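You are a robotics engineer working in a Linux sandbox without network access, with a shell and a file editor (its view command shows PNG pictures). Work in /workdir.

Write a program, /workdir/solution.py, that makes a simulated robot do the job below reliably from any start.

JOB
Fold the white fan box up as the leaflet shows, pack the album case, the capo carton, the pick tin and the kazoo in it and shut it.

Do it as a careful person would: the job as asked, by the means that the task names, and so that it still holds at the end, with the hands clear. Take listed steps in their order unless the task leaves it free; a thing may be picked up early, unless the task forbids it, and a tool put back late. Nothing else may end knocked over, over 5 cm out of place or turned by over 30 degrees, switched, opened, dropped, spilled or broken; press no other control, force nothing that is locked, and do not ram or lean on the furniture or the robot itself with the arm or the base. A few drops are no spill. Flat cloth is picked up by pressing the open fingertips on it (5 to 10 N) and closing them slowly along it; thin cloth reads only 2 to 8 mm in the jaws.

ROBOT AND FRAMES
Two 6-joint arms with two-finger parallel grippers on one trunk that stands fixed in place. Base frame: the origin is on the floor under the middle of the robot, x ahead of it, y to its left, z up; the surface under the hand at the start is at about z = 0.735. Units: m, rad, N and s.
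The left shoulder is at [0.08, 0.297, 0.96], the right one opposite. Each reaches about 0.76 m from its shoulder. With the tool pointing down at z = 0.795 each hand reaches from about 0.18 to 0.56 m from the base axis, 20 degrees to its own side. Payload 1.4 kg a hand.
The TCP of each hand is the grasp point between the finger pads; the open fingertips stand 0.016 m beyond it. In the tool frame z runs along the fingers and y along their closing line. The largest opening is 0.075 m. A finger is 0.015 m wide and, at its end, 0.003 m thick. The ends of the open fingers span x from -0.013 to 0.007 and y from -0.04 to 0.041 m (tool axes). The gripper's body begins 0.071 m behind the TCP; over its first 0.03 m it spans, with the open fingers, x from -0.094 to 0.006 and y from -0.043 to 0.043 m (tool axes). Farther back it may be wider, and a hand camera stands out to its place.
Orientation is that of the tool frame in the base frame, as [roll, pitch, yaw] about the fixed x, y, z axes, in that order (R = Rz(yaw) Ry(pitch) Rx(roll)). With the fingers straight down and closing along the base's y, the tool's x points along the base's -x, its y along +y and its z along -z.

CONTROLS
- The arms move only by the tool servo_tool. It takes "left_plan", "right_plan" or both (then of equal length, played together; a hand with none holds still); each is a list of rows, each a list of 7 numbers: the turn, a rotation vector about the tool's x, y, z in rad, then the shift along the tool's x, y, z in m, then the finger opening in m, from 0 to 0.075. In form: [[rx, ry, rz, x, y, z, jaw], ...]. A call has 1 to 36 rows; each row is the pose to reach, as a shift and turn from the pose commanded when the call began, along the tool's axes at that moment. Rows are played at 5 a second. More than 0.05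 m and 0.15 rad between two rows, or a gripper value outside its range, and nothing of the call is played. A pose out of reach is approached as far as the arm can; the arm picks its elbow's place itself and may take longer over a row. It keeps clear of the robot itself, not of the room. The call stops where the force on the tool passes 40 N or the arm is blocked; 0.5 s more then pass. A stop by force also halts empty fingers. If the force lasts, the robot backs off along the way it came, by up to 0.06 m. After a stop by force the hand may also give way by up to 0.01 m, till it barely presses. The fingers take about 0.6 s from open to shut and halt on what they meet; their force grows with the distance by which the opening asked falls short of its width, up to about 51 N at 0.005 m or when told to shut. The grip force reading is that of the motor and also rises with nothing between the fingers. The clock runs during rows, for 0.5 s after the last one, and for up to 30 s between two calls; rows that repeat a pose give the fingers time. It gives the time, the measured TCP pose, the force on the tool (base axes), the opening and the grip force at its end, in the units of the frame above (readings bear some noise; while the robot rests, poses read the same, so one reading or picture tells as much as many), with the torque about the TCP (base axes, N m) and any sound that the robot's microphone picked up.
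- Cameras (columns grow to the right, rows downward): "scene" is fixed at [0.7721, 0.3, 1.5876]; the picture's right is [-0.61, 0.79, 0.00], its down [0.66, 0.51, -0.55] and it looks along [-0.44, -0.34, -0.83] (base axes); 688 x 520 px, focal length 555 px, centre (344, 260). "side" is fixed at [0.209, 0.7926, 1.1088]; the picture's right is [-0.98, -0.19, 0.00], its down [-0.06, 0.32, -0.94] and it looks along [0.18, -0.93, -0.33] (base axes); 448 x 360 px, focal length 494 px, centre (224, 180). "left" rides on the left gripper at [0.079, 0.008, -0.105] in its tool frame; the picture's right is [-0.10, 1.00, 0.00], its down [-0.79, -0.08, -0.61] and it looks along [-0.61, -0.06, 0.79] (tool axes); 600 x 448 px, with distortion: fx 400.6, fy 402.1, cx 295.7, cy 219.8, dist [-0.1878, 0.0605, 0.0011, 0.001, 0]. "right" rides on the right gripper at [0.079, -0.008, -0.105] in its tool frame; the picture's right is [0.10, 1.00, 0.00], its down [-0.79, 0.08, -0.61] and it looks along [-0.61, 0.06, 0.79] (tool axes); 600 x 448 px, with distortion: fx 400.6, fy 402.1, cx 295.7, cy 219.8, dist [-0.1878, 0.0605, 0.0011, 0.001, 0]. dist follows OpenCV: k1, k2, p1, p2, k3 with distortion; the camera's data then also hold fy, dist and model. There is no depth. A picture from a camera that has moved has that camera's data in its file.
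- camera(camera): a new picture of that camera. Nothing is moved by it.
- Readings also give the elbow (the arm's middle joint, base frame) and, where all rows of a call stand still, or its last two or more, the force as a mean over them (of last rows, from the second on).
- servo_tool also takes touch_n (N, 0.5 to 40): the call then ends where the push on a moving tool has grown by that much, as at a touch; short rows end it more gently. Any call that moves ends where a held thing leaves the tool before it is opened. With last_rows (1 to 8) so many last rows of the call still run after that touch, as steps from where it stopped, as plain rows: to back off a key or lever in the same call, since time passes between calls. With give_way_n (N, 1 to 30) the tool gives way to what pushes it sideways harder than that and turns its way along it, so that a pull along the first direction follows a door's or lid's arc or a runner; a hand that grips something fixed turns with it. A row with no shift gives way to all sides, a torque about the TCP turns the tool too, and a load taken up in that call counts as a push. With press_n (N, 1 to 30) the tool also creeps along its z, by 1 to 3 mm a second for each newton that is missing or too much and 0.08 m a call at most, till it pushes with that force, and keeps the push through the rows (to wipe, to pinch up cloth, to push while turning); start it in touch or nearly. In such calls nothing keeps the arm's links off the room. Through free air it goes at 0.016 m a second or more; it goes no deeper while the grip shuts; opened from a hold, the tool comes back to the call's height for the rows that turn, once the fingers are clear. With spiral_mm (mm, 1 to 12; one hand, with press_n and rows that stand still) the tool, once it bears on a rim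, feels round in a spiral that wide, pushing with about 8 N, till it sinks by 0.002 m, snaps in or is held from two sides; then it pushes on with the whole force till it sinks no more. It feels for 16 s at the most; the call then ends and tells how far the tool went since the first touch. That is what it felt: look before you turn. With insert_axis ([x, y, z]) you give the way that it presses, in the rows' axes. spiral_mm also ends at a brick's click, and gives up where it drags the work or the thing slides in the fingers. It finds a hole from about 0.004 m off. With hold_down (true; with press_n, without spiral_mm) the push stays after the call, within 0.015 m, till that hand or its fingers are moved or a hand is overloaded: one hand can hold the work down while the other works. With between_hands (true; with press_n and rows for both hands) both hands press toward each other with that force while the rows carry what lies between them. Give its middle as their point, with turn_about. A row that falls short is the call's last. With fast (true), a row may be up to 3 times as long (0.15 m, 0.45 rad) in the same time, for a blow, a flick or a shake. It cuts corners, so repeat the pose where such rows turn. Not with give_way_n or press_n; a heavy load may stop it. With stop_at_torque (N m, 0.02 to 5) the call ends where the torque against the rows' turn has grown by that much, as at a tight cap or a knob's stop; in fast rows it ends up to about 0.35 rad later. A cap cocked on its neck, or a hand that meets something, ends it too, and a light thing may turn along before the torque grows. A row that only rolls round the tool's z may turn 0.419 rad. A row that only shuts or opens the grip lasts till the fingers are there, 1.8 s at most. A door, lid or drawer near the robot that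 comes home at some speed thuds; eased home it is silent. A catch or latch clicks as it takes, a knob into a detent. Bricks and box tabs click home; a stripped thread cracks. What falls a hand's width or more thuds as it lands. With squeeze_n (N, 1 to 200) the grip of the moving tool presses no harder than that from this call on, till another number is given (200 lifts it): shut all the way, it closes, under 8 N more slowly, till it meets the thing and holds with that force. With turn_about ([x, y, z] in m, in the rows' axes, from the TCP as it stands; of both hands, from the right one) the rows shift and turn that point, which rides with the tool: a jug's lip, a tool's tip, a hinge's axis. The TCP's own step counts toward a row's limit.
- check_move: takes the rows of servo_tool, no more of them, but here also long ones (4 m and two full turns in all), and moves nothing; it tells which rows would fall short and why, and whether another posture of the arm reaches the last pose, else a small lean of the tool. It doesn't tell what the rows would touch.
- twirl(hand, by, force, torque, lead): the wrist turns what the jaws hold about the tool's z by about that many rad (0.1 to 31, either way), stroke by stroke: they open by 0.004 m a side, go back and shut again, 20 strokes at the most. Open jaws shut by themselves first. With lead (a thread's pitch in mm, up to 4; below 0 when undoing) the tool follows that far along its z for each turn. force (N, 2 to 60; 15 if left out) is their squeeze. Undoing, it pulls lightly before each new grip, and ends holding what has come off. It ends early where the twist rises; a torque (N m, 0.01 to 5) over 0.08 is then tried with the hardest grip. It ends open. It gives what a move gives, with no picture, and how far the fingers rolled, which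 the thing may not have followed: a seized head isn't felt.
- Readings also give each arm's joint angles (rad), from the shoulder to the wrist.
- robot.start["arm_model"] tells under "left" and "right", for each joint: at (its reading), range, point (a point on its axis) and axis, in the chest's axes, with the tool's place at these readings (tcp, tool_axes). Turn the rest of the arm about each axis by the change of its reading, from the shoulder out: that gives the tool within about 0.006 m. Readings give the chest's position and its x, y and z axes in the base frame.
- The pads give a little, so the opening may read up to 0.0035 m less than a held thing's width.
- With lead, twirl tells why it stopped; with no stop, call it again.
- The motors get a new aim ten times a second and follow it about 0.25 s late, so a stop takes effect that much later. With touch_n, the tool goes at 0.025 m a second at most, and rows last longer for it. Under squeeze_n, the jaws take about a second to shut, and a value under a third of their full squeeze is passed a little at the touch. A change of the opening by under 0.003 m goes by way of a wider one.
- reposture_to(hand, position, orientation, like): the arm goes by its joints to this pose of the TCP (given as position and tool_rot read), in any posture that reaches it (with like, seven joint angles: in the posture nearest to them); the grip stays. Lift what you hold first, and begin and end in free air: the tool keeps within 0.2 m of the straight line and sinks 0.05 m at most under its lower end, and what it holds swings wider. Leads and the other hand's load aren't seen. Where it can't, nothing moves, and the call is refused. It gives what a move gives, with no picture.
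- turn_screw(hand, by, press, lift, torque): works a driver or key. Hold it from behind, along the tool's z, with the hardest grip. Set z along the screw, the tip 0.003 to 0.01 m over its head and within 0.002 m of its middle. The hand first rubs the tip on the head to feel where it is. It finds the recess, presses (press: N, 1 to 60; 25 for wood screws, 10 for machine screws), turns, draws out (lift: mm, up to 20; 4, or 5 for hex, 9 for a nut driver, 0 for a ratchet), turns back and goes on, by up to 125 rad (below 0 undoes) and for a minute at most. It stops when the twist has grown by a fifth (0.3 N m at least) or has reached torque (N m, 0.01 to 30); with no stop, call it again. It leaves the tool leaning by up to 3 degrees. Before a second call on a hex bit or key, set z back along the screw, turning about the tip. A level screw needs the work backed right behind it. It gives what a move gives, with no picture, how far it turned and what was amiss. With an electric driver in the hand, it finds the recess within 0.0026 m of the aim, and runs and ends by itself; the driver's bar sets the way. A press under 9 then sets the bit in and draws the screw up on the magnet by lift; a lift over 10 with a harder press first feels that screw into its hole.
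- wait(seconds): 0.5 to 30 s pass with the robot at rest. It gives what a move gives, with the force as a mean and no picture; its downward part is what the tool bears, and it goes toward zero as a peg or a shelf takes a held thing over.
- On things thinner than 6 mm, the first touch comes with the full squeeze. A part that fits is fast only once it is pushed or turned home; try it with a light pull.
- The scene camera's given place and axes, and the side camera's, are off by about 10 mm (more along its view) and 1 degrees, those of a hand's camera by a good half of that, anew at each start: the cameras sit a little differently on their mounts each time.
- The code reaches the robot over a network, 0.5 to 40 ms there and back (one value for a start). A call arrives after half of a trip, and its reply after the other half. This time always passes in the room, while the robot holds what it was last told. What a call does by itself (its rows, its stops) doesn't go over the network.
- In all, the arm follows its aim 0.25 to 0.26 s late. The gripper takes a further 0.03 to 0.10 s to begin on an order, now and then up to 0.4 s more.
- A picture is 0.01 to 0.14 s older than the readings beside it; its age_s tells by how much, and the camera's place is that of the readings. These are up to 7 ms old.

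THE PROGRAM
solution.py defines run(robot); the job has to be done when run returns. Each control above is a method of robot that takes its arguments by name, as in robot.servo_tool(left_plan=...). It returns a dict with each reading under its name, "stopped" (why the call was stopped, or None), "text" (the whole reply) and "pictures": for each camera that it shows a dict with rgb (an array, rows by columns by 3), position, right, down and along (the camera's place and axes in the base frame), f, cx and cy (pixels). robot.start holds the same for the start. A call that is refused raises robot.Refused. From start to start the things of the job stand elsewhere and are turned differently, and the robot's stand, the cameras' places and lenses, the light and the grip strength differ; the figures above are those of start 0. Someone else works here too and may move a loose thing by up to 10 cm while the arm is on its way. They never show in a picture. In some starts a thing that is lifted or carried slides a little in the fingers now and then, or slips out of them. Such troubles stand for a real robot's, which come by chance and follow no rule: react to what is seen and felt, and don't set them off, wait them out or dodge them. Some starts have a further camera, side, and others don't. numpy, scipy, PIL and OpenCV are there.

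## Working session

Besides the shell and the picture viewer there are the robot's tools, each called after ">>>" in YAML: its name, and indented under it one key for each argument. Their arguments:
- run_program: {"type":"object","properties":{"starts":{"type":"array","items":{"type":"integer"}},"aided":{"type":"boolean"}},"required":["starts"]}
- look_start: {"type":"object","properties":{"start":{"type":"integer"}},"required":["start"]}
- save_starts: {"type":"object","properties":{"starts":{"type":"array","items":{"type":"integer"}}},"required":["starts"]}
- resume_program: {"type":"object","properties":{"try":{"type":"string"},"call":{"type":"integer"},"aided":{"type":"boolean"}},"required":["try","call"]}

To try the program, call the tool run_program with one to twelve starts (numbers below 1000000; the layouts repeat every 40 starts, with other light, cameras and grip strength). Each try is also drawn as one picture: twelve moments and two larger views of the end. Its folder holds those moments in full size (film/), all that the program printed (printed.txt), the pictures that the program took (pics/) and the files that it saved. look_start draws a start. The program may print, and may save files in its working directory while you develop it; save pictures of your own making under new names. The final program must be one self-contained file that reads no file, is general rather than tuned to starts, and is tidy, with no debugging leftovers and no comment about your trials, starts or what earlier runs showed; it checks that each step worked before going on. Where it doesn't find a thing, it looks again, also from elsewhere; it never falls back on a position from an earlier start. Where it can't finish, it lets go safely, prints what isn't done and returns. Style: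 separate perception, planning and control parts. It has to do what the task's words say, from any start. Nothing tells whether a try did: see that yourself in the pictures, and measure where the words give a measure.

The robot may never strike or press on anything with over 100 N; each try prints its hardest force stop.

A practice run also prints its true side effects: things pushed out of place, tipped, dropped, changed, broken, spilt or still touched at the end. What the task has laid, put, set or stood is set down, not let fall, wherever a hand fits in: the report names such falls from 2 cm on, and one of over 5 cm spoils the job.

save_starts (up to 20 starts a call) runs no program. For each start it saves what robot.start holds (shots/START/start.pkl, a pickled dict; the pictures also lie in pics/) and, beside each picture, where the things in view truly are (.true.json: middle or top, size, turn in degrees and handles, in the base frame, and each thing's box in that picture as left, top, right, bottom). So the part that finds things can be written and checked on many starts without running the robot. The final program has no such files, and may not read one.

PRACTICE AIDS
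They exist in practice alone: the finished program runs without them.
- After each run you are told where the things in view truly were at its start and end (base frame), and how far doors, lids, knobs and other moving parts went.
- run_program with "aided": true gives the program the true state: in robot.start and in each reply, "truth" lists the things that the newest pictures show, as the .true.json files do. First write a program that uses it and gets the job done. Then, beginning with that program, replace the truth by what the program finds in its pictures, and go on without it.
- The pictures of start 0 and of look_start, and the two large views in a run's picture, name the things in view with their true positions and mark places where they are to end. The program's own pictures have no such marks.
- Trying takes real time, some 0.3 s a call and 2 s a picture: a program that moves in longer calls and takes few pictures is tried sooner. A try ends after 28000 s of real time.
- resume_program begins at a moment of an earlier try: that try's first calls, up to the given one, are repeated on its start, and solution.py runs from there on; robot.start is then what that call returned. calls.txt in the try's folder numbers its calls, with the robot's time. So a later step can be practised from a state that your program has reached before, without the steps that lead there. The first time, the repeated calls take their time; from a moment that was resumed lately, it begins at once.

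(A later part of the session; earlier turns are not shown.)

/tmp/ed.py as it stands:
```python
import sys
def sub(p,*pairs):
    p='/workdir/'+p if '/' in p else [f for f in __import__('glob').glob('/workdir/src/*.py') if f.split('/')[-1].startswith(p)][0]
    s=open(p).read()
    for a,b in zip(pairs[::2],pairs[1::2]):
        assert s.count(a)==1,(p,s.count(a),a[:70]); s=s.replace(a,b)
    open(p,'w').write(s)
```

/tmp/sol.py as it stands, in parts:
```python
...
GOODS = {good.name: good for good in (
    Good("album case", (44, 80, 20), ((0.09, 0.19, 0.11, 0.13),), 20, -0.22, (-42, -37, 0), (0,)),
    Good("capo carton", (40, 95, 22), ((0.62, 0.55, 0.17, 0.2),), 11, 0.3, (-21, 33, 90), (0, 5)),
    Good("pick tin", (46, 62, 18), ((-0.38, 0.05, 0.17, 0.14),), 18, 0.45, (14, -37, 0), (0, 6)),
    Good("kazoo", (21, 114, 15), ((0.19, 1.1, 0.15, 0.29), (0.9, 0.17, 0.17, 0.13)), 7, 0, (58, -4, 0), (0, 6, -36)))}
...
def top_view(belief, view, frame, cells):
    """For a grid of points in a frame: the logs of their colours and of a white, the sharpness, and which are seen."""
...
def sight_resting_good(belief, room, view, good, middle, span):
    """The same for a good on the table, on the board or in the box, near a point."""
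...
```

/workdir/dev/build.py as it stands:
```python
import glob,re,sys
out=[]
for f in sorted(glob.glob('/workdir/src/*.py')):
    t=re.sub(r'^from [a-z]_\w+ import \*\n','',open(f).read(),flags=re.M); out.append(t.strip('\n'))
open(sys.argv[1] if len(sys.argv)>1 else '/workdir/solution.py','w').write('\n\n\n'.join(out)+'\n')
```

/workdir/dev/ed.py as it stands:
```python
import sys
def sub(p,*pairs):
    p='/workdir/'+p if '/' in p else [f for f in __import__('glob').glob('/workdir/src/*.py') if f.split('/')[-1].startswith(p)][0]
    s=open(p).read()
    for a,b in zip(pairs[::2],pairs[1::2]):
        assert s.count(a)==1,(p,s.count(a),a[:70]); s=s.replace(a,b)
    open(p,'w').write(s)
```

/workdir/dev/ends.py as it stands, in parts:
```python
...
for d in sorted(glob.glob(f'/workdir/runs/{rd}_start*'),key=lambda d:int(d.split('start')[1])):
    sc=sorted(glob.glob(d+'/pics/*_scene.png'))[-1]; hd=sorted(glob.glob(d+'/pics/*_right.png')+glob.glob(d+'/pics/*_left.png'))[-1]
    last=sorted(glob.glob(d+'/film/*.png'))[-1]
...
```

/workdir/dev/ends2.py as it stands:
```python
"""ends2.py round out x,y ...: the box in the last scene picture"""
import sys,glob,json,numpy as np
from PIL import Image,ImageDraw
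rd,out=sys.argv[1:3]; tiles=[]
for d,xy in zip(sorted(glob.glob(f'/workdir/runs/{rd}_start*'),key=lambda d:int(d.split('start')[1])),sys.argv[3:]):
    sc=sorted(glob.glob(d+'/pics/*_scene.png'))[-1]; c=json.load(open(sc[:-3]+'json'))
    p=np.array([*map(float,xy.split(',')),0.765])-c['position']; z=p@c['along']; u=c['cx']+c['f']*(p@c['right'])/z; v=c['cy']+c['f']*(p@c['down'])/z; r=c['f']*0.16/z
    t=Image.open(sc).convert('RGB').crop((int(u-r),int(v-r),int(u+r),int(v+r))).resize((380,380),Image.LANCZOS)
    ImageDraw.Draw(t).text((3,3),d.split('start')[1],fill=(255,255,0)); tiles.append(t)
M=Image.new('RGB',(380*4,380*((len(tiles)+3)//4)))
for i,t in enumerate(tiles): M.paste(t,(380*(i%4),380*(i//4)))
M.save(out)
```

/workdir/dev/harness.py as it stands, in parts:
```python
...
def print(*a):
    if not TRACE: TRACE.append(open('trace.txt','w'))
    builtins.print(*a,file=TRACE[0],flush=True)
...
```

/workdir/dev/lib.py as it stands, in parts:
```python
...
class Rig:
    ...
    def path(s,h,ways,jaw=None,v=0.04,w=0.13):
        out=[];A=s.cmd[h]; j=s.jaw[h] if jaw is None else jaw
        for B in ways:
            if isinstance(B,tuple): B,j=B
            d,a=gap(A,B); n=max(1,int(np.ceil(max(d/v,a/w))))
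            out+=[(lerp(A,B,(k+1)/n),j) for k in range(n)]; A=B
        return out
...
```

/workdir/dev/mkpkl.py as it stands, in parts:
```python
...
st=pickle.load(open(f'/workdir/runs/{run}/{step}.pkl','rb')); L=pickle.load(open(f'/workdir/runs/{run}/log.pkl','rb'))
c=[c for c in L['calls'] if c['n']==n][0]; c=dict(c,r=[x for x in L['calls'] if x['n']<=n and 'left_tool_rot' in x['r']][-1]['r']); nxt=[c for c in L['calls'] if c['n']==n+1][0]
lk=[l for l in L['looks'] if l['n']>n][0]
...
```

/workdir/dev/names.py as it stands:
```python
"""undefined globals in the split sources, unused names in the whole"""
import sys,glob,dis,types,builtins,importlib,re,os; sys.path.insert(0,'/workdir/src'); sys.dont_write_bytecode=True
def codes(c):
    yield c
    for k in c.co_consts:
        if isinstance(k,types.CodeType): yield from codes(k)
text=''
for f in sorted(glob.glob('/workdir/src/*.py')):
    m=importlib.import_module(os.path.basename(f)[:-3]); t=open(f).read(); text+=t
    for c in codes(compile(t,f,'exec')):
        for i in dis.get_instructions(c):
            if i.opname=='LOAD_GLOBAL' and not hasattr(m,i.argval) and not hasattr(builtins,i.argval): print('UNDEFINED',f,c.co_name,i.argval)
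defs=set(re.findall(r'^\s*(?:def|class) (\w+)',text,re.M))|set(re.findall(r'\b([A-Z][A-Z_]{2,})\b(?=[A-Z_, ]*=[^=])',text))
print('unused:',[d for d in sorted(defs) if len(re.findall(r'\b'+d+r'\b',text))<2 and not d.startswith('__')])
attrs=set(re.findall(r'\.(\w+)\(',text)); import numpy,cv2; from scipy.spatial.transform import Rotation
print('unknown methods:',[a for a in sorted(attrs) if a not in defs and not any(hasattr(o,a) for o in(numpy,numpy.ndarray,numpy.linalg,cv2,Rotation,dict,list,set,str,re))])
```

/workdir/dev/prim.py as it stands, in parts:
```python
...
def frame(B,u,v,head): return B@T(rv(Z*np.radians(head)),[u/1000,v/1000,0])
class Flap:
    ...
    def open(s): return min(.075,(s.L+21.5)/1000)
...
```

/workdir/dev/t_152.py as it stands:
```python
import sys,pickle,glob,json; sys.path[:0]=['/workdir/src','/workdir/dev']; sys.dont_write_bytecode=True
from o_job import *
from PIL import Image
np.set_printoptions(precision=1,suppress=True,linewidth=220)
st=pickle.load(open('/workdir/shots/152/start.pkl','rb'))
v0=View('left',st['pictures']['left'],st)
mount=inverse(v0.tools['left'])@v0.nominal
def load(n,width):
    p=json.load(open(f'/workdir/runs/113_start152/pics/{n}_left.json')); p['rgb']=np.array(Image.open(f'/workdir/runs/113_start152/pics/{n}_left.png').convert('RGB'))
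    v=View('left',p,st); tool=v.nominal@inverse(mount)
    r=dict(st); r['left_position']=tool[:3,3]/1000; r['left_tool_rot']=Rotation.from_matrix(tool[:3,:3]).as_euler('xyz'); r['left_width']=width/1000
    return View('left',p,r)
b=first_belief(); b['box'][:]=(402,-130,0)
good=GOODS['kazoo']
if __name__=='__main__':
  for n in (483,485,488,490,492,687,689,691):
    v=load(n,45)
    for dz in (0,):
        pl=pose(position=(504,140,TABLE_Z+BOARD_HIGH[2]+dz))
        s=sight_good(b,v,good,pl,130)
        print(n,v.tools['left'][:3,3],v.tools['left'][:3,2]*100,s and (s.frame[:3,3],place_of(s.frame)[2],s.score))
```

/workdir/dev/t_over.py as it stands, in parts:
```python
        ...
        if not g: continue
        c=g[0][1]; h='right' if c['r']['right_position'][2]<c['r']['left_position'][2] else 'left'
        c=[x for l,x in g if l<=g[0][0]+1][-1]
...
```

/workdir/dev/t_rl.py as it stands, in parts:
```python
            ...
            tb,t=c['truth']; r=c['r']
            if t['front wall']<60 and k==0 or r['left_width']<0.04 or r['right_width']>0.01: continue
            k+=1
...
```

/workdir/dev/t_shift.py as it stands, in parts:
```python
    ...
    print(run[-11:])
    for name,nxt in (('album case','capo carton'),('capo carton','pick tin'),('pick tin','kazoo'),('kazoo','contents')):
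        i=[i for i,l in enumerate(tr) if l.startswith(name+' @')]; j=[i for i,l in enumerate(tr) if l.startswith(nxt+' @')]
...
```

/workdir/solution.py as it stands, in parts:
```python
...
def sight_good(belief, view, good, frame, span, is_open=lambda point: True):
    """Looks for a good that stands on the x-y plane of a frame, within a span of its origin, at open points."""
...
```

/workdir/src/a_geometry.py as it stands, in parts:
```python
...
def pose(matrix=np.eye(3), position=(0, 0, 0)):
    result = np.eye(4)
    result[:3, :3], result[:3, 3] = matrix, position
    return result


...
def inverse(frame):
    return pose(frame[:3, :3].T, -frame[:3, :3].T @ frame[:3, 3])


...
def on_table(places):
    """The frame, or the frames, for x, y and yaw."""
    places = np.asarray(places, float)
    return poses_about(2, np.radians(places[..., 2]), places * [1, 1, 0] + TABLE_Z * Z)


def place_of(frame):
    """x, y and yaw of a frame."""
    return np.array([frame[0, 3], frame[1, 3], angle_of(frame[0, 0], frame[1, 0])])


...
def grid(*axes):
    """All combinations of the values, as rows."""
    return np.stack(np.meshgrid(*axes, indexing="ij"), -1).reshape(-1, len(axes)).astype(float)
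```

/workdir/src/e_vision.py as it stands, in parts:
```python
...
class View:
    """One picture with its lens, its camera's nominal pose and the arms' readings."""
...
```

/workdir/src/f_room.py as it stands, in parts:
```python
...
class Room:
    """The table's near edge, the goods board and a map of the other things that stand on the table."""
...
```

View /tmp/ends115.png

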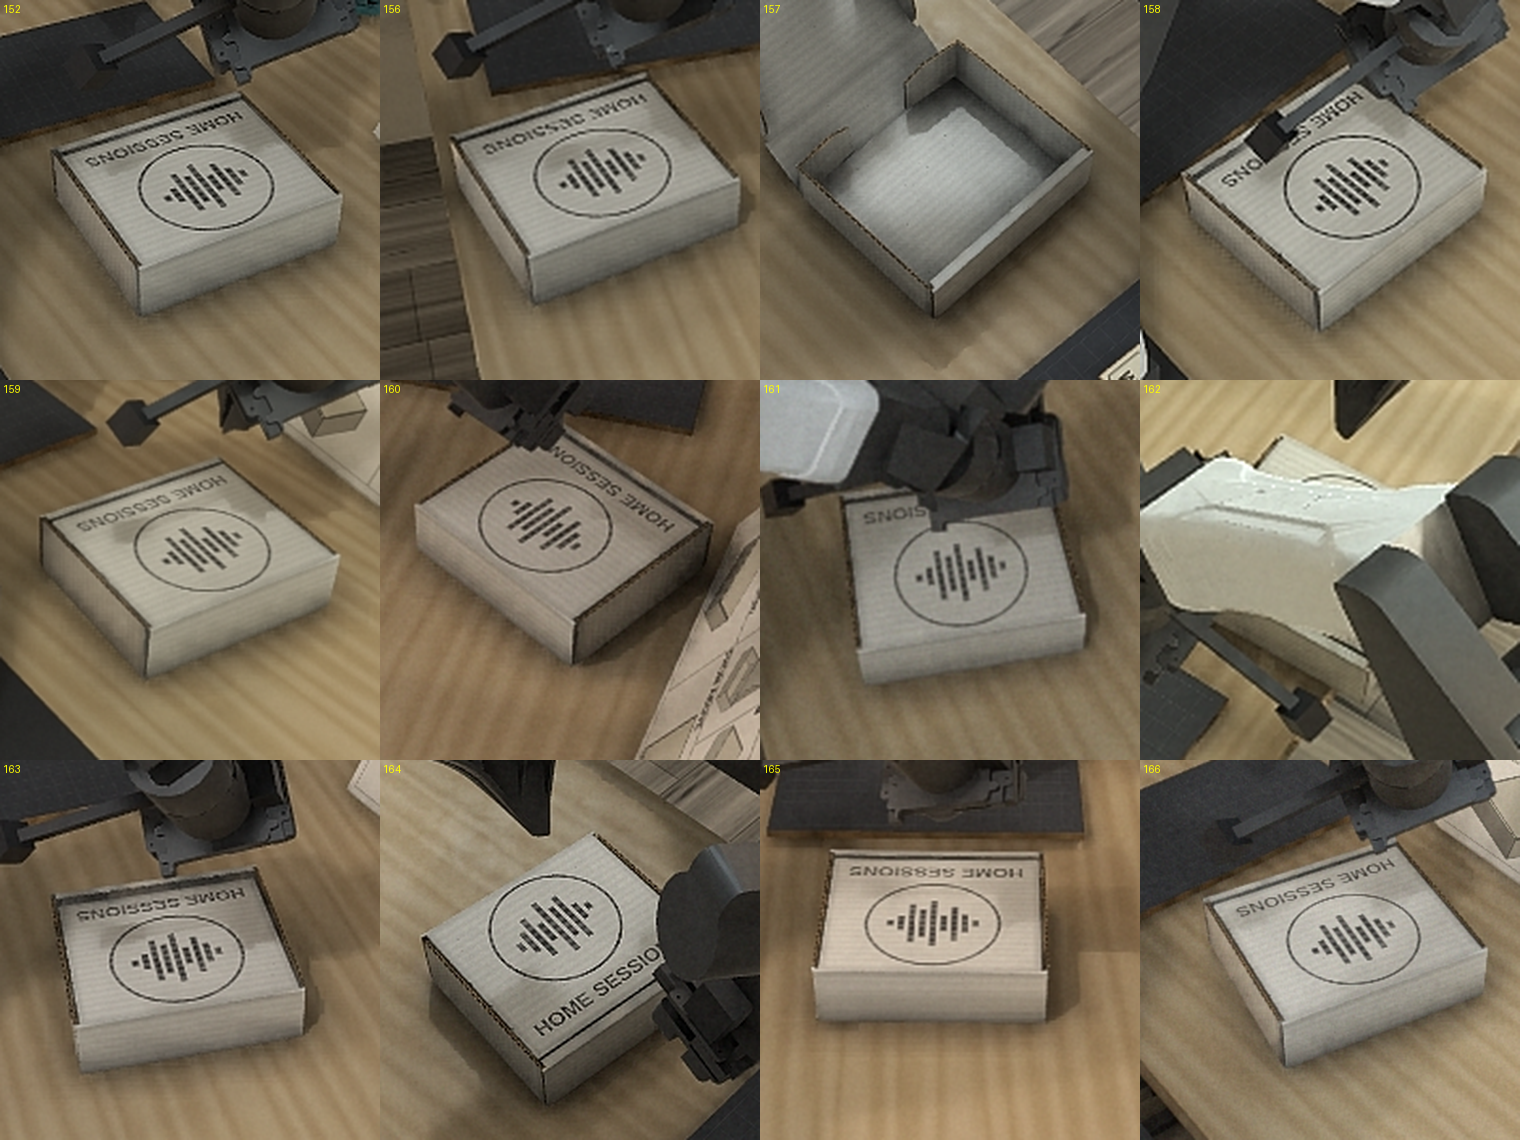

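View /tmp/a157.png

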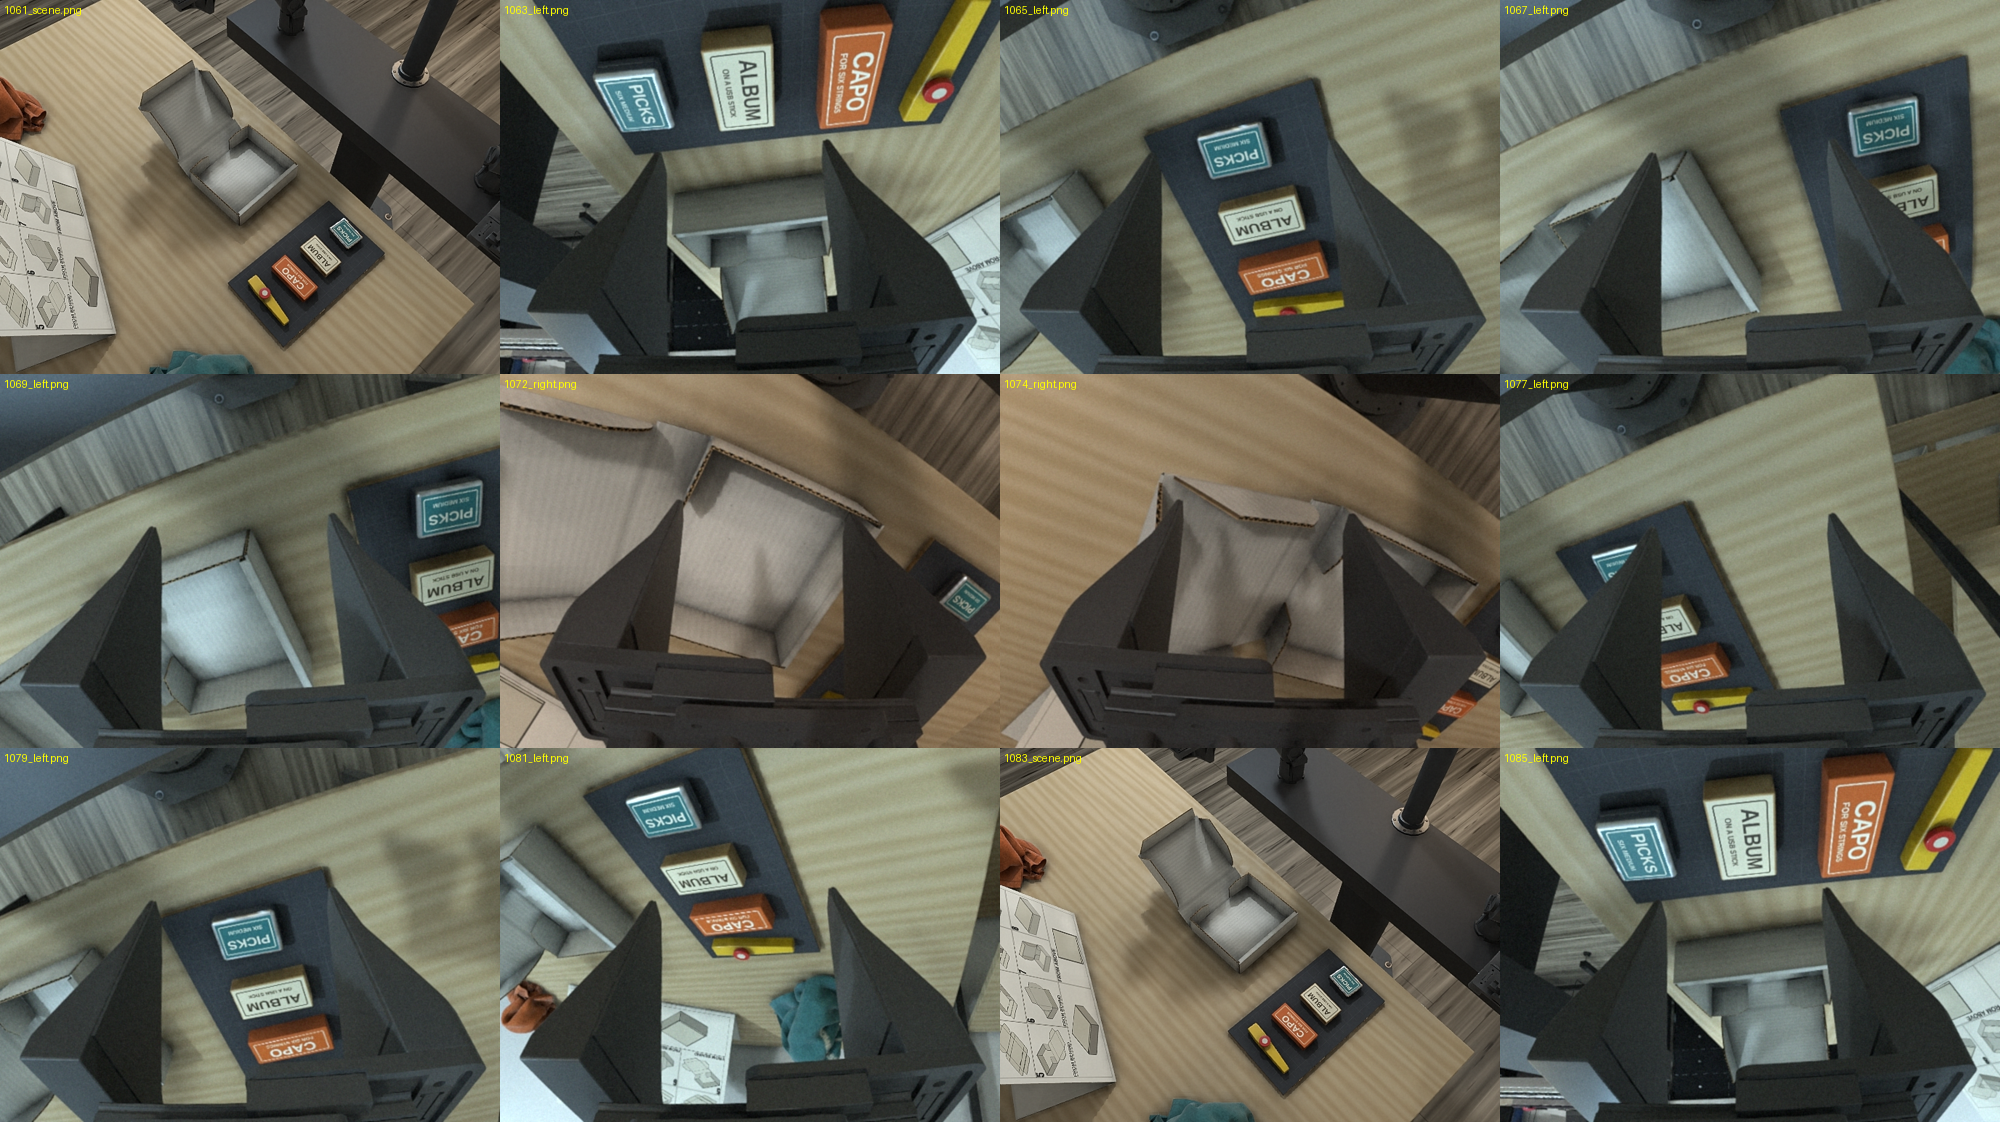

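>>> save_starts:
  starts: [157]

```text
shots/157: start.pkl, pics/000_scene.true.json, pics/000_right.true.json, pics/000_left.true.json, pics/000_side.true.json
```

```bash
cd /workdir; sed -e 's#shots/152#shots/157#; s#113_start152#115_start157#g' dev/t_152.py > dev/t_157.py; cat > /tmp/t4.py <<'E'
import sys; sys.path[:0]=['/workdir/dev']
from t_157 import *
good=GOODS['album case']
class R:
    board=on_table([440,170,0]); ground=Room.ground
    def is_open(s,p): return p[...,0]>0
for n in (1063,1065,1079,1081,1085):
    v=load(n,70); pl=pose(position=(406,170,744))
    steps=np.arange(-130,131); cells=grid(steps,steps,[20]).reshape(len(steps),len(steps),3)
    *looks,seen=top_view(b,v,pl,cells); c=looks[0]; t=c[...,:2]-c[...,1:]
    m=(np.abs(cells[...,0])<25)&(np.abs(cells[...,1])<30); m&=c[...,1]>np.percentile(c[...,1][m],60)
    o=[]
    for g,span in ((good,130),(good.with_sheen,20),(replace(good,tints=((0.09,0.19,0.2,0.2),)),20),(replace(good,tints=((0.09,0.19,0.11,0.13),(-0.02,0.13,0.11,0.13))),130)):
        s=sight_resting_good(b,R(),v,g,np.array([406,170,744.]),span)
        o.append(s and (np.round(s.frame[:2,3]).tolist(),round(place_of(s.frame)[2]),round(float(s.score),2)))
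    print(n,np.round(np.median(t[m],0),2).tolist(),np.exp(np.median(c[m],0))-8,*o)
E
python /tmp/t4.py; ls -l --time-style=full-iso runs/115_start*/calls.txt | awk '{print $7,$9}'
```

```text
1063 [-0.09000000357627869, 0.05999999865889549] [196.7 217.4 204.3] None None ([390.0, 176.0], 0, 0.48) ([390.0, 176.0], -1, 0.59)
1065 [-0.07999999821186066, 0.07999999821186066] [150.2 159.3 146.6] None None ([378.0, 183.0], -1, 0.41) ([379.0, 183.0], 0, 0.57)
1079 [-0.07000000029802322, 0.09000000357627869] [168.8 136.4 107.4] None None None ([374.0, 186.0], 1, 0.5)
1081 [-0.09000000357627869, 0.07000000029802322] [174.6 191.6 176.8] None None ([381.0, 167.0], 1, 0.4) ([382.0, 168.0], 1, 0.49)
1085 [-0.09000000357627869, 0.05999999865889549] [199.  220.2 206.7] None None ([390.0, 176.0], -1, 0.5) ([389.0, 176.0], -1, 0.62)
00:00:00.000000000 runs/115_start152/calls.txt
00:00:00.000000000 runs/115_start156/calls.txt
00:00:00.000000000 runs/115_start157/calls.txt
00:00:00.000000000 runs/115_start158/calls.txt
00:00:00.000000000 runs/115_start159/calls.txt
00:00:00.000000000 runs/115_start160/calls.txt
00:00:00.000000000 runs/115_start161/calls.txt
00:00:00.000000000 runs/115_start162/calls.txt
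00:00:00.000000000 runs/115_start163/calls.txt
00:00:00.000000000 runs/115_start164/calls.txt
00:00:00.000000000 runs/115_start165/calls.txt
00:00:00.000000000 runs/115_start166/calls.txt
```

```bash
cd /workdir; cat > /tmp/t5.py <<'E'
import sys; sys.path[:0]=['/workdir/dev']
from t_157 import *
from multiprocessing import Pool
cv2.setNumThreads(1)
class R:
    board=on_table([440,170,0]); ground=Room.ground
    def is_open(s,p): return p[...,0]>0
def f(s): return s and (np.round(s.frame[:2,3]).tolist(),round(float(s.score),2))
for n in (1063,1065,1081,1085):
    v=load(n,70)
    print(n,*[(name[:4],f(sight_resting_good(b,R(),v,GOODS[name],np.array([x-15,170,744.]),130))) for name,x in (('capo carton',482),('pick tin',328),('kazoo',552))])
old=GOODS['album case']; new=replace(old,tints=old.tints+((-0.02,0.13,0.11,0.13),))
def one(a):
    run,fn=a; cam=fn.split('_')[-1][:-4]
    p=json.load(open(fn[:-3]+'json')); p['rgb']=np.array(Image.open(fn).convert('RGB'))
    v=View(cam,p,st); tool=v.nominal@inverse(mount)
    r=dict(st); r['left_position']=tool[:3,3]/1000; r['left_tool_rot']=Rotation.from_matrix(tool[:3,:3]).as_euler('xyz'); r['left_width']=0.06
    v=View(cam,p,r); t=v.tools['left'][:3,3]
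    so,sn=(sight_resting_good(b,R(),v,g,np.array([t[0],t[1]-20,744.]),150) for g in (old,new))
    return fn[14:],so and (so.frame[:2,3],so.score),sn and (sn.frame[:2,3],sn.score)
jobs=[]
for run in sorted(glob.glob('/workdir/runs/115_start*')+glob.glob('/workdir/runs/113_start*')):
    if run.endswith('157') or run.endswith('113_start152'): continue
    fs=sorted(glob.glob(run+'/pics/*_left.png'),key=lambda f:int(f.split('/')[-1].split('_')[0]))
    jobs+=[(run,x) for x in fs[-28::2]]
with Pool() as P: out=P.map(one,jobs)
both=[(n,np.linalg.norm(o[0]-w[0]),o[1],w[1]) for n,o,w in out if o and w]
print(len(out),'both',len(both),'max shifts',sorted([round(x[1],1) for x in both])[-8:],[x for x in both if x[1]>6])
print('lost',[x for x in out if x[1] and not x[2]]); print('gained',[x for x in out if x[2] and not x[1]])
E
OMP_NUM_THREADS=1 OPENBLAS_NUM_THREADS=1 timeout 50 python /tmp/t5.py
```

```text
1063 ('capo', ([461.0, 194.0], 0.68)) ('pick', ([310.0, 163.0], 0.52)) ('kazo', ([521.0, 202.0], 0.77))
1065 ('capo', ([445.0, 192.0], 0.64)) ('pick', ([304.0, 180.0], 0.54)) ('kazo', ([501.0, 199.0], 0.64))
1081 ('capo', ([447.0, 174.0], 0.55)) ('pick', ([307.0, 161.0], 0.55)) ('kazo', ([503.0, 179.0], 0.74))
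1085 ('capo', ([461.0, 193.0], 0.69)) ('pick', ([310.0, 164.0], 0.52)) ('kazo', ([521.0, 204.0], 0.77))
308 both 130 max shifts [np.float64(4.4), np.float64(5.4), np.float64(5.4), np.float64(5.9), np.float64(6.2), np.float64(6.2), np.float64(6.7), np.float64(11.8)] [('113_start151/pics/425_left.png', np.float64(6.203342038297515), np.float32(0.77026004), np.float32(0.7759291)), ('113_start154/pics/468_left.png', np.float64(6.157861387775511), np.float32(0.6502915), np.float32(0.61844337)), ('115_start159/pics/439_left.png', np.float64(6.729356057272198), np.float32(0.81258017), np.float32(0.798305)), ('115_start161/pics/482_left.png', np.float64(11.848287871580101), np.float32(0.5216764), np.float32(0.58173984))]
lost []
gained []
```

```bash
cd /workdir; cp solution.py dev/good_115.py; PYTHONPATH=dev:$PYTHONPATH python - <<'E'
from ed import sub
sub('d_','''    @property
    def place_in_box(self):''','''    @property
    def in_cold_light(self):
        """The same as a camera with a blue-green cast shows it."""
        return replace(self, tints=tuple(tuple(np.subtract(tint, (0.11, 0.06, 0, 0))) for tint in self.tints))

    @property
    def place_in_box(self):''')
sub('g_goods','''    sighting = sight_good(belief, view, good, plane, span, room.is_open)
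''','''    sighting = sight_good(belief, view, good, plane, span, room.is_open)
    if not sighting and good.ink < 0:
        # The pale good has little colour of its own, so a camera's cast can hide it.
        sighting = sight_good(belief, view, good.in_cold_light, plane, span, room.is_open)
''')
E
python dev/wrap.py; python dev/names.py; python dev/build.py; diff solution.py dev/good_115.py; cp solution.py dev/built_116.py; python -B -c "import solution"; python /tmp/t4.py | cut -c1-140
```

```text
unused: ['run']
unknown methods: ['camera', 'default_rng', 'group', 'product', 'reposture_to', 'servo_tool', 'standard_normal']
458,462d457
<     def in_cold_light(self):
<         """The same as a camera with a blue-green cast shows it."""
<         return replace(self, tints=tuple(tuple(np.subtract(tint, (0.11, 0.06, 0, 0))) for tint in self.tints))
< 
<     @property
1202,1204d1196
<     if not sighting and good.ink < 0:
<         # The pale good has little colour of its own, so a camera's cast can hide it.
<         sighting = sight_good(belief, view, good.in_cold_light, plane, span, room.is_open)
1063 [-0.09000000357627869, 0.05999999865889549] [196.7 217.4 204.3] ([390.0, 176.0], -1, 0.59) ([390.0, 176.0], -1, 0.66) ([390.0, 176.0], 
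1065 [-0.07999999821186066, 0.07999999821186066] [150.2 159.3 146.6] ([379.0, 183.0], 0, 0.57) ([379.0, 183.0], 0, 0.52) ([378.0, 183.0], -1
1079 [-0.07000000029802322, 0.09000000357627869] [168.8 136.4 107.4] ([374.0, 186.0], 1, 0.5) None ([374.0, 186.0], 1, 0.33) ([374.0, 186.0]
1081 [-0.09000000357627869, 0.07000000029802322] [174.6 191.6 176.8] ([382.0, 168.0], 1, 0.49) ([382.0, 168.0], 1, 0.52) ([381.0, 167.0], 1,
1085 [-0.09000000357627869, 0.05999999865889549] [199.  220.2 206.7] ([389.0, 176.0], -1, 0.62) ([389.0, 176.0], -1, 0.68) ([390.0, 176.0], 
```

>>> run_program:
  starts: [157,167,168,169]
  aided: false

```text
start 157: the program ran to its end; ended at 1140 s after 466 calls; force stops 3, the hardest at 40 N; side effects: none; picture: runs/117_start157/film.png
truly, at the start (base frame, m): white fan box middle [0.423, -0.205, 0.736], turned -163.0 degrees; album case middle [0.406, 0.17, 0.754], turned -91.0 degrees; white fan box inside top [0.423, -0.207, 0.738], turned -163.0 degrees; capo carton middle [0.482, 0.17, 0.755], turned -88.0 degrees; pick tin middle [0.328, 0.17, 0.753], turned -94.0 degrees; kazoo middle [0.552, 0.17, 0.756], turned -94.0 degrees; white fan box right front ear middle [0.279, -0.136, 0.736], turned to -0.0 degrees (shut 90.0, open 0.0); white fan box wall top middle [0.383, -0.073, 0.736], turned to -0.0 degrees (shut 90.0, open 0.0); white fan box front wall middle [0.392, -0.101, 0.736], turned to -0.0 degrees (shut 90.0, open 0.0); white fan box inner wall middle [0.375, -0.045, 0.736], turned to -0.0 degrees (shut 90.0, open 0.0); goods board middle [0.44, 0.17, 0.739], turned -90.0 degrees; white fan box right side middle [0.31, -0.239, 0.736], turned to 0.0 degrees (shut 90.0, open 0.0); white fan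 box left front ear middle [0.505, -0.069, 0.736], turned to -0.0 degrees (shut 90.0, open 0.0); white fan box left side middle [0.536, -0.172, 0.736], turned to 0.0 degrees (shut 90.0, open 0.0); white fan box right back ear middle [0.34, -0.342, 0.736], turned to 0.0 degrees (shut 90.0, open 0.0); white fan box back wall middle [0.454, -0.309, 0.736], turned to -0.0 degrees (shut 90.0, open 0.0)
truly, at the end (base frame, m): white fan box middle [0.368, -0.022, 0.736], turned -178.0 degrees; album case middle [0.321, -0.06, 0.748], turned -90.0 degrees; white fan box inside top [0.368, -0.024, 0.738], turned -178.0 degrees; capo carton middle [0.347, 0.009, 0.749], turned 0.0 degrees; pick tin middle [0.38, -0.065, 0.747], turned -83.0 degrees; kazoo middle [0.426, -0.03, 0.75], turned -91.0 degrees; white fan box right back ear middle [0.309, -0.103, 0.763], turned to 89.5 degrees (shut 90.0, open 0.0); white fan box back wall middle [0.371, -0.105, 0.763], turned to 87.6 degrees (shut 90.0, open 0.0); goods board middle [0.44, 0.17, 0.739], turned -90.0 degrees; white fan box left back ear middle [0.433, -0.098, 0.763], turned to 89.5 degrees (shut 90.0, open 0.0); white fan box wall top middle [0.365, 0.057, 0.79], turned to 81.6 degrees (shut 90.0, open 0.0); white fan box right front ear middle [0.303, 0.054, 0.763], turned to 89.6 degrees (shut 90.0, open 0.0); white fan box lid middle [0.368, -0.029, 0.789], turned to 92.7 degrees (shut 90.0, open 0.0); white fan box right lid wing middle [0.282, -0.029, 0.769], turned to 92.4 degrees (shut 90.0, open 0.0); white fan box right side middle [0.276, -0.025, 0.763], turned to 89.5 degrees (shut 90.0, open 0.0); white fan box front wall middle [0.365, 0.06, 0.763], turned to 89.5 degrees (shut 90.0, open 0.0)
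truly, parts that move: white fan box right front ear turns from 90 (shut) to 0 (open) degrees: -0 at the start, -2.7 to 131 on the way, 89.6 at the end; white fan box wall top turns from 90 (shut) to 0 (open) degrees: -0 at the start, -0.1 to 102.7 on the way, 81.6 at the end; white fan box front wall turns from 90 (shut) to 0 (open) degrees: -0 at the start, -1.1 to 90.5 on the way, 89.5 at the end; white fan box inner wall turns from 90 (shut) to 0 (open) degrees: -0 at the start, -0 to 101.2 on the way, 97.5 at the end; white fan box right side turns from 90 (shut) to 0 (open) degrees: 0 at the start, 0 to 135.8 on the way, 89.5 at the end; white fan box left front ear turns from 90 (shut) to 0 (open) degrees: -0 at the start, -0.1 to 142.2 on the way, 89.6 at the end; white fan box left side turns from 90 (shut) to 0 (open) degrees: 0 at the start, 0 to 130.9 on the way, 89.5 at the end; white fan box right back ear turns from 90 (shut) to 0 (open) degrees: 0 at the start, -2.7 to 150.7 on the way, 89.5 at the end
The box is folded, packed and shut.

start 167: the program ran to its end; ended at 1163 s after 474 calls; force stops 2, the hardest at 40 N; side effects: none; picture: runs/117_start167/film.png
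truly, at the start (base frame, m): white fan box middle [0.314, -0.117, 0.736], turned 173.0 degrees; album case middle [0.305, 0.184, 0.754], turned -87.0 degrees; white fan box inside top [0.313, -0.119, 0.738], turned 173.0 degrees; capo carton middle [0.381, 0.19, 0.755], turned -84.0 degrees; pick tin middle [0.227, 0.177, 0.753], turned -90.0 degrees; kazoo middle [0.451, 0.196, 0.756], turned -89.0 degrees; white fan box front wall middle [0.327, -0.01, 0.736], turned to -0.0 degrees (shut 90.0, open 0.0); white fan box right side middle [0.196, -0.102, 0.736], turned to 0.0 degrees (shut 90.0, open 0.0); white fan box right front ear middle [0.21, 0.004, 0.736], turned to -0.0 degrees (shut 90.0, open 0.0); goods board middle [0.339, 0.187, 0.739], turned -85.0 degrees; white fan box wall top middle [0.331, 0.02, 0.736], turned to -0.0 degrees (shut 90.0, open 0.0); white fan box inner wall middle [0.335, 0.049, 0.736], turned to -0.0 degrees (shut 90.0, open 0.0); white fan box back wall middle [0.3, -0.225, 0.736], turned to -0.0 degrees (shut 90.0, open 0.0); white fan box right back ear middle [0.183, -0.209, 0.736], turned to 0.0 degrees (shut 90.0, open 0.0); white fan box left side middle [0.431, -0.132, 0.736], turned to 0.0 degrees (shut 90.0, open 0.0); white fan box left front ear middle [0.444, -0.026, 0.736], turned to -0.0 degrees (shut 90.0, open 0.0)
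truly, at the end (base frame, m): white fan box middle [0.406, -0.08, 0.736], turned -172.0 degrees; album case middle [0.369, -0.121, 0.748], turned -84.0 degrees; white fan box inside top [0.406, -0.082, 0.738], turned -172.0 degrees; capo carton middle [0.379, -0.052, 0.749], turned 7.0 degrees; pick tin middle [0.426, -0.12, 0.747], turned 99.0 degrees; kazoo middle [0.462, -0.079, 0.75], turned -82.0 degrees; goods board middle [0.339, 0.187, 0.739], turned -85.0 degrees; white fan box right back ear middle [0.354, -0.166, 0.763], turned to 89.8 degrees (shut 90.0, open 0.0); white fan box back wall middle [0.417, -0.161, 0.763], turned to 90.3 degrees (shut 90.0, open 0.0); white fan box right lid wing middle [0.32, -0.094, 0.766], turned to 89.2 degrees (shut 90.0, open 0.0); white fan box right side middle [0.315, -0.092, 0.763], turned to 89.5 degrees (shut 90.0, open 0.0); white fan box left back ear middle [0.478, -0.15, 0.763], turned to 89.8 degrees (shut 90.0, open 0.0); white fan box lid middle [0.407, -0.085, 0.786], turned to 92.2 degrees (shut 90.0, open 0.0); white fan box left lid wing middle [0.493, -0.071, 0.766], turned to 88.0 degrees (shut 90.0, open 0.0); white fan box right front ear middle [0.334, -0.011, 0.763], turned to 89.6 degrees (shut 90.0, open 0.0); white fan box left side middle [0.497, -0.068, 0.763], turned to 89.5 degrees (shut 90.0, open 0.0)
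truly, parts that move: white fan box front wall turns from 90 (shut) to 0 (open) degrees: -0 at the start, -0.2 to 90.5 on the way, 89.5 at the end; white fan box right side turns from 90 (shut) to 0 (open) degrees: 0 at the start, 0 to 127.6 on the way, 89.5 at the end; white fan box right front ear turns from 90 (shut) to 0 (open) degrees: -0 at the start, -0 to 140.2 on the way, 89.6 at the end; white fan box wall top turns from 90 (shut) to 0 (open) degrees: -0 at the start, -0.1 to 107.5 on the way, 82.5 at the end; white fan box inner wall turns from 90 (shut) to 0 (open) degrees: -0 at the start, -0.1 to 109.1 on the way, 96.7 at the end; white fan box back wall turns from 90 (shut) to 0 (open) degrees: -0 at the start, -0.3 to 90.5 on the way, 90.3 at the end; white fan box right back ear turns from 90 (shut) to 0 (open) degrees: 0 at the start, -0.3 to 149.4 on the way, 89.8 at the end; white fan box left side turns from 90 (shut) to 0 (open) degrees: 0 at the start, 0 to 131.7 on the way, 89.5 at the end
The box is folded, packed and shut.

start 168: the program ran to its end; ended at 1090 s after 440 calls; force stops 1, the hardest at 42 N; side effects: none; picture: runs/117_start168/film.png
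truly, at the start (base frame, m): white fan box middle [0.394, -0.214, 0.736], turned 145.0 degrees; album case middle [0.359, 0.086, 0.754], turned -85.0 degrees; white fan box inside top [0.393, -0.215, 0.738], turned 145.0 degrees; capo carton middle [0.435, 0.095, 0.755], turned -82.0 degrees; pick tin middle [0.282, 0.078, 0.753], turned -88.0 degrees; kazoo middle [0.504, 0.103, 0.756], turned -88.0 degrees; white fan box right side middle [0.297, -0.146, 0.736], turned to 0.0 degrees (shut 90.0, open 0.0); goods board middle [0.393, 0.09, 0.739], turned -84.0 degrees; white fan box right front ear middle [0.359, -0.058, 0.736], turned to -0.0 degrees (shut 90.0, open 0.0); white fan box front wall middle [0.456, -0.125, 0.736], turned to -0.0 degrees (shut 90.0, open 0.0); white fan box wall top middle [0.473, -0.1, 0.736], turned to -0.0 degrees (shut 90.0, open 0.0); white fan box right back ear middle [0.236, -0.235, 0.736], turned to 0.0 degrees (shut 90.0, open 0.0); white fan box back wall middle [0.333, -0.303, 0.736], turned to -0.0 degrees (shut 90.0, open 0.0); white fan box inner wall middle [0.49, -0.076, 0.736], turned to -0.0 degrees (shut 90.0, open 0.0); white fan box left side middle [0.491, -0.281, 0.736], turned to -0.0 degrees (shut 90.0, open 0.0); white fan box left front ear middle [0.553, -0.193, 0.736], turned to -0.0 degrees (shut 90.0, open 0.0)
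truly, at the end (base frame, m): white fan box middle [0.387, -0.098, 0.736], turned -171.0 degrees; album case middle [0.349, -0.14, 0.748], turned -81.0 degrees; white fan box inside top [0.387, -0.099, 0.738], turned -171.0 degrees; capo carton middle [0.361, -0.068, 0.749], turned 9.0 degrees; pick tin middle [0.406, -0.128, 0.747], turned -80.0 degrees; kazoo middle [0.445, -0.095, 0.75], turned -81.0 degrees; white fan box right back ear middle [0.338, -0.185, 0.763], turned to 89.5 degrees (shut 90.0, open 0.0); white fan box back wall middle [0.4, -0.179, 0.763], turned to 87.6 degrees (shut 90.0, open 0.0); white fan box right lid wing middle [0.302, -0.115, 0.769], turned to 90.2 degrees (shut 90.0, open 0.0); white fan box right side middle [0.297, -0.112, 0.763], turned to 89.5 degrees (shut 90.0, open 0.0); white fan box lid middle [0.388, -0.105, 0.79], turned to 92.1 degrees (shut 90.0, open 0.0); white fan box left back ear middle [0.461, -0.165, 0.763], turned to 89.5 degrees (shut 90.0, open 0.0); goods board middle [0.393, 0.09, 0.739], turned -84.0 degrees; white fan box right front ear middle [0.313, -0.03, 0.763], turned to 89.6 degrees (shut 90.0, open 0.0); white fan box left lid wing middle [0.474, -0.088, 0.769], turned to 90.4 degrees (shut 90.0, open 0.0); white fan box wall top middle [0.375, -0.02, 0.79], turned to 81.3 degrees (shut 90.0, open 0.0)
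truly, parts that move: white fan box right side turns from 90 (shut) to 0 (open) degrees: 0 at the start, 0 to 128.1 on the way, 89.5 at the end; white fan box right front ear turns from 90 (shut) to 0 (open) degrees: -0 at the start, -0.3 to 138.8 on the way, 89.6 at the end; white fan box front wall turns from 90 (shut) to 0 (open) degrees: -0 at the start, -1 to 90.5 on the way, 89.5 at the end; white fan box wall top turns from 90 (shut) to 0 (open) degrees: -0 at the start, -0.1 to 105.9 on the way, 81.3 at the end; white fan box right back ear turns from 90 (shut) to 0 (open) degrees: 0 at the start, -0.4 to 145.7 on the way, 89.5 at the end; white fan box back wall turns from 90 (shut) to 0 (open) degrees: -0 at the start, -0.6 to 90.5 on the way, 87.6 at the end; white fan box inner wall turns from 90 (shut) to 0 (open) degrees: -0 at the start, -0 to 99 on the way, 97.9 at the end; white fan box left side turns from 90 (shut) to 0 (open) degrees: -0 at the start, -0 to 130.4 on the way, 89.5 at the end
The box is folded, packed and shut.

start 169: the program ran to its end; ended at 1157 s after 470 calls; force stops 1, the hardest at 40 N; side effects: none; picture: runs/117_start169/film.png
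truly, at the start (base frame, m): white fan box middle [0.396, -0.139, 0.736], turned -170.0 degrees; album case middle [0.406, 0.27, 0.754], turned -91.0 degrees; white fan box inside top [0.396, -0.14, 0.738], turned -170.0 degrees; capo carton middle [0.482, 0.27, 0.755], turned -88.0 degrees; pick tin middle [0.328, 0.27, 0.753], turned -95.0 degrees; kazoo middle [0.552, 0.27, 0.756], turned -94.0 degrees; white fan box right front ear middle [0.261, -0.053, 0.736], turned to -0.0 degrees (shut 90.0, open 0.0); white fan box wall top middle [0.372, -0.003, 0.736], turned to -0.0 degrees (shut 90.0, open 0.0); white fan box front wall middle [0.377, -0.032, 0.736], turned to -0.0 degrees (shut 90.0, open 0.0); white fan box inner wall middle [0.367, 0.026, 0.736], turned to -0.0 degrees (shut 90.0, open 0.0); white fan box right side middle [0.279, -0.159, 0.736], turned to 0.0 degrees (shut 90.0, open 0.0); white fan box left front ear middle [0.493, -0.012, 0.736], turned to -0.0 degrees (shut 90.0, open 0.0); goods board middle [0.44, 0.27, 0.739], turned -90.0 degrees; white fan box right back ear middle [0.298, -0.265, 0.736], turned to 0.0 degrees (shut 90.0, open 0.0); white fan box left side middle [0.512, -0.118, 0.736], turned to 0.0 degrees (shut 90.0, open 0.0); white fan box back wall middle [0.415, -0.245, 0.736], turned to -0.0 degrees (shut 90.0, open 0.0)
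truly, at the end (base frame, m): white fan box middle [0.378, -0.022, 0.736], turned 170.0 degrees; album case middle [0.328, -0.049, 0.748], turned -100.0 degrees; white fan box inside top [0.378, -0.023, 0.738], turned 170.0 degrees; capo carton middle [0.359, 0.016, 0.749], turned -11.0 degrees; pick tin middle [0.385, -0.061, 0.747], turned -100.0 degrees; kazoo middle [0.431, -0.044, 0.75], turned 78.0 degrees; goods board middle [0.44, 0.27, 0.739], turned -90.0 degrees; white fan box back wall middle [0.363, -0.103, 0.763], turned to 87.6 degrees (shut 90.0, open 0.0); white fan box right back ear middle [0.302, -0.088, 0.763], turned to 89.5 degrees (shut 90.0, open 0.0); white fan box right front ear middle [0.331, 0.067, 0.763], turned to 89.6 degrees (shut 90.0, open 0.0); white fan box wall top middle [0.392, 0.055, 0.79], turned to 82.4 degrees (shut 90.0, open 0.0); white fan box left back ear middle [0.425, -0.11, 0.763], turned to 89.5 degrees (shut 90.0, open 0.0); white fan box front wall middle [0.393, 0.059, 0.763], turned to 89.5 degrees (shut 90.0, open 0.0); white fan box inner wall middle [0.391, 0.052, 0.764], turned to 96.7 degrees (shut 90.0, open 0.0); white fan box lid flap middle [0.391, 0.047, 0.766], turned to 86.9 degrees (shut 90.0, open 0.0); white fan box lid middle [0.377, -0.029, 0.789], turned to 92.9 degrees (shut 90.0, open 0.0)
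truly, parts that move: white fan box right front ear turns from 90 (shut) to 0 (open) degrees: -0 at the start, -0.7 to 143.7 on the way, 89.6 at the end; white fan box wall top turns from 90 (shut) to 0 (open) degrees: -0 at the start, -0.1 to 104.3 on the way, 82.4 at the end; white fan box front wall turns from 90 (shut) to 0 (open) degrees: -0 at the start, -1.3 to 90.5 on the way, 89.5 at the end; white fan box inner wall turns from 90 (shut) to 0 (open) degrees: -0 at the start, -0 to 108.8 on the way, 96.7 at the end; white fan box right side turns from 90 (shut) to 0 (open) degrees: 0 at the start, 0 to 129.9 on the way, 89.7 at the end; white fan box left front ear turns from 90 (shut) to 0 (open) degrees: -0 at the start, -0.1 to 138.5 on the way, 89.6 at the end; white fan box right back ear turns from 90 (shut) to 0 (open) degrees: 0 at the start, -0.4 to 149.4 on the way, 89.5 at the end; white fan box left side turns from 90 (shut) to 0 (open) degrees: 0 at the start, 0 to 131.5 on the way, 89.7 at the end
The box is folded, packed and shut.
```

```bash
cd /workdir; cmp solution.py runs/117_start169/solution.py && echo same; timeout 20 python dev/ends2.py 117 /tmp/ends117.png .368,-.022 .406,-.08 .387,-.098 .378,-.022
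```

```text
same
```

View /tmp/ends117.png

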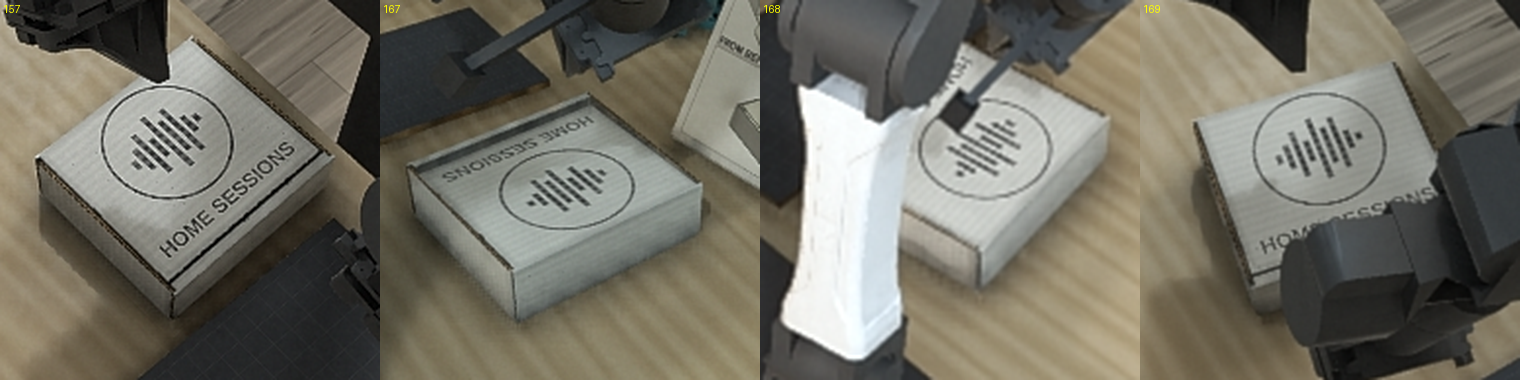

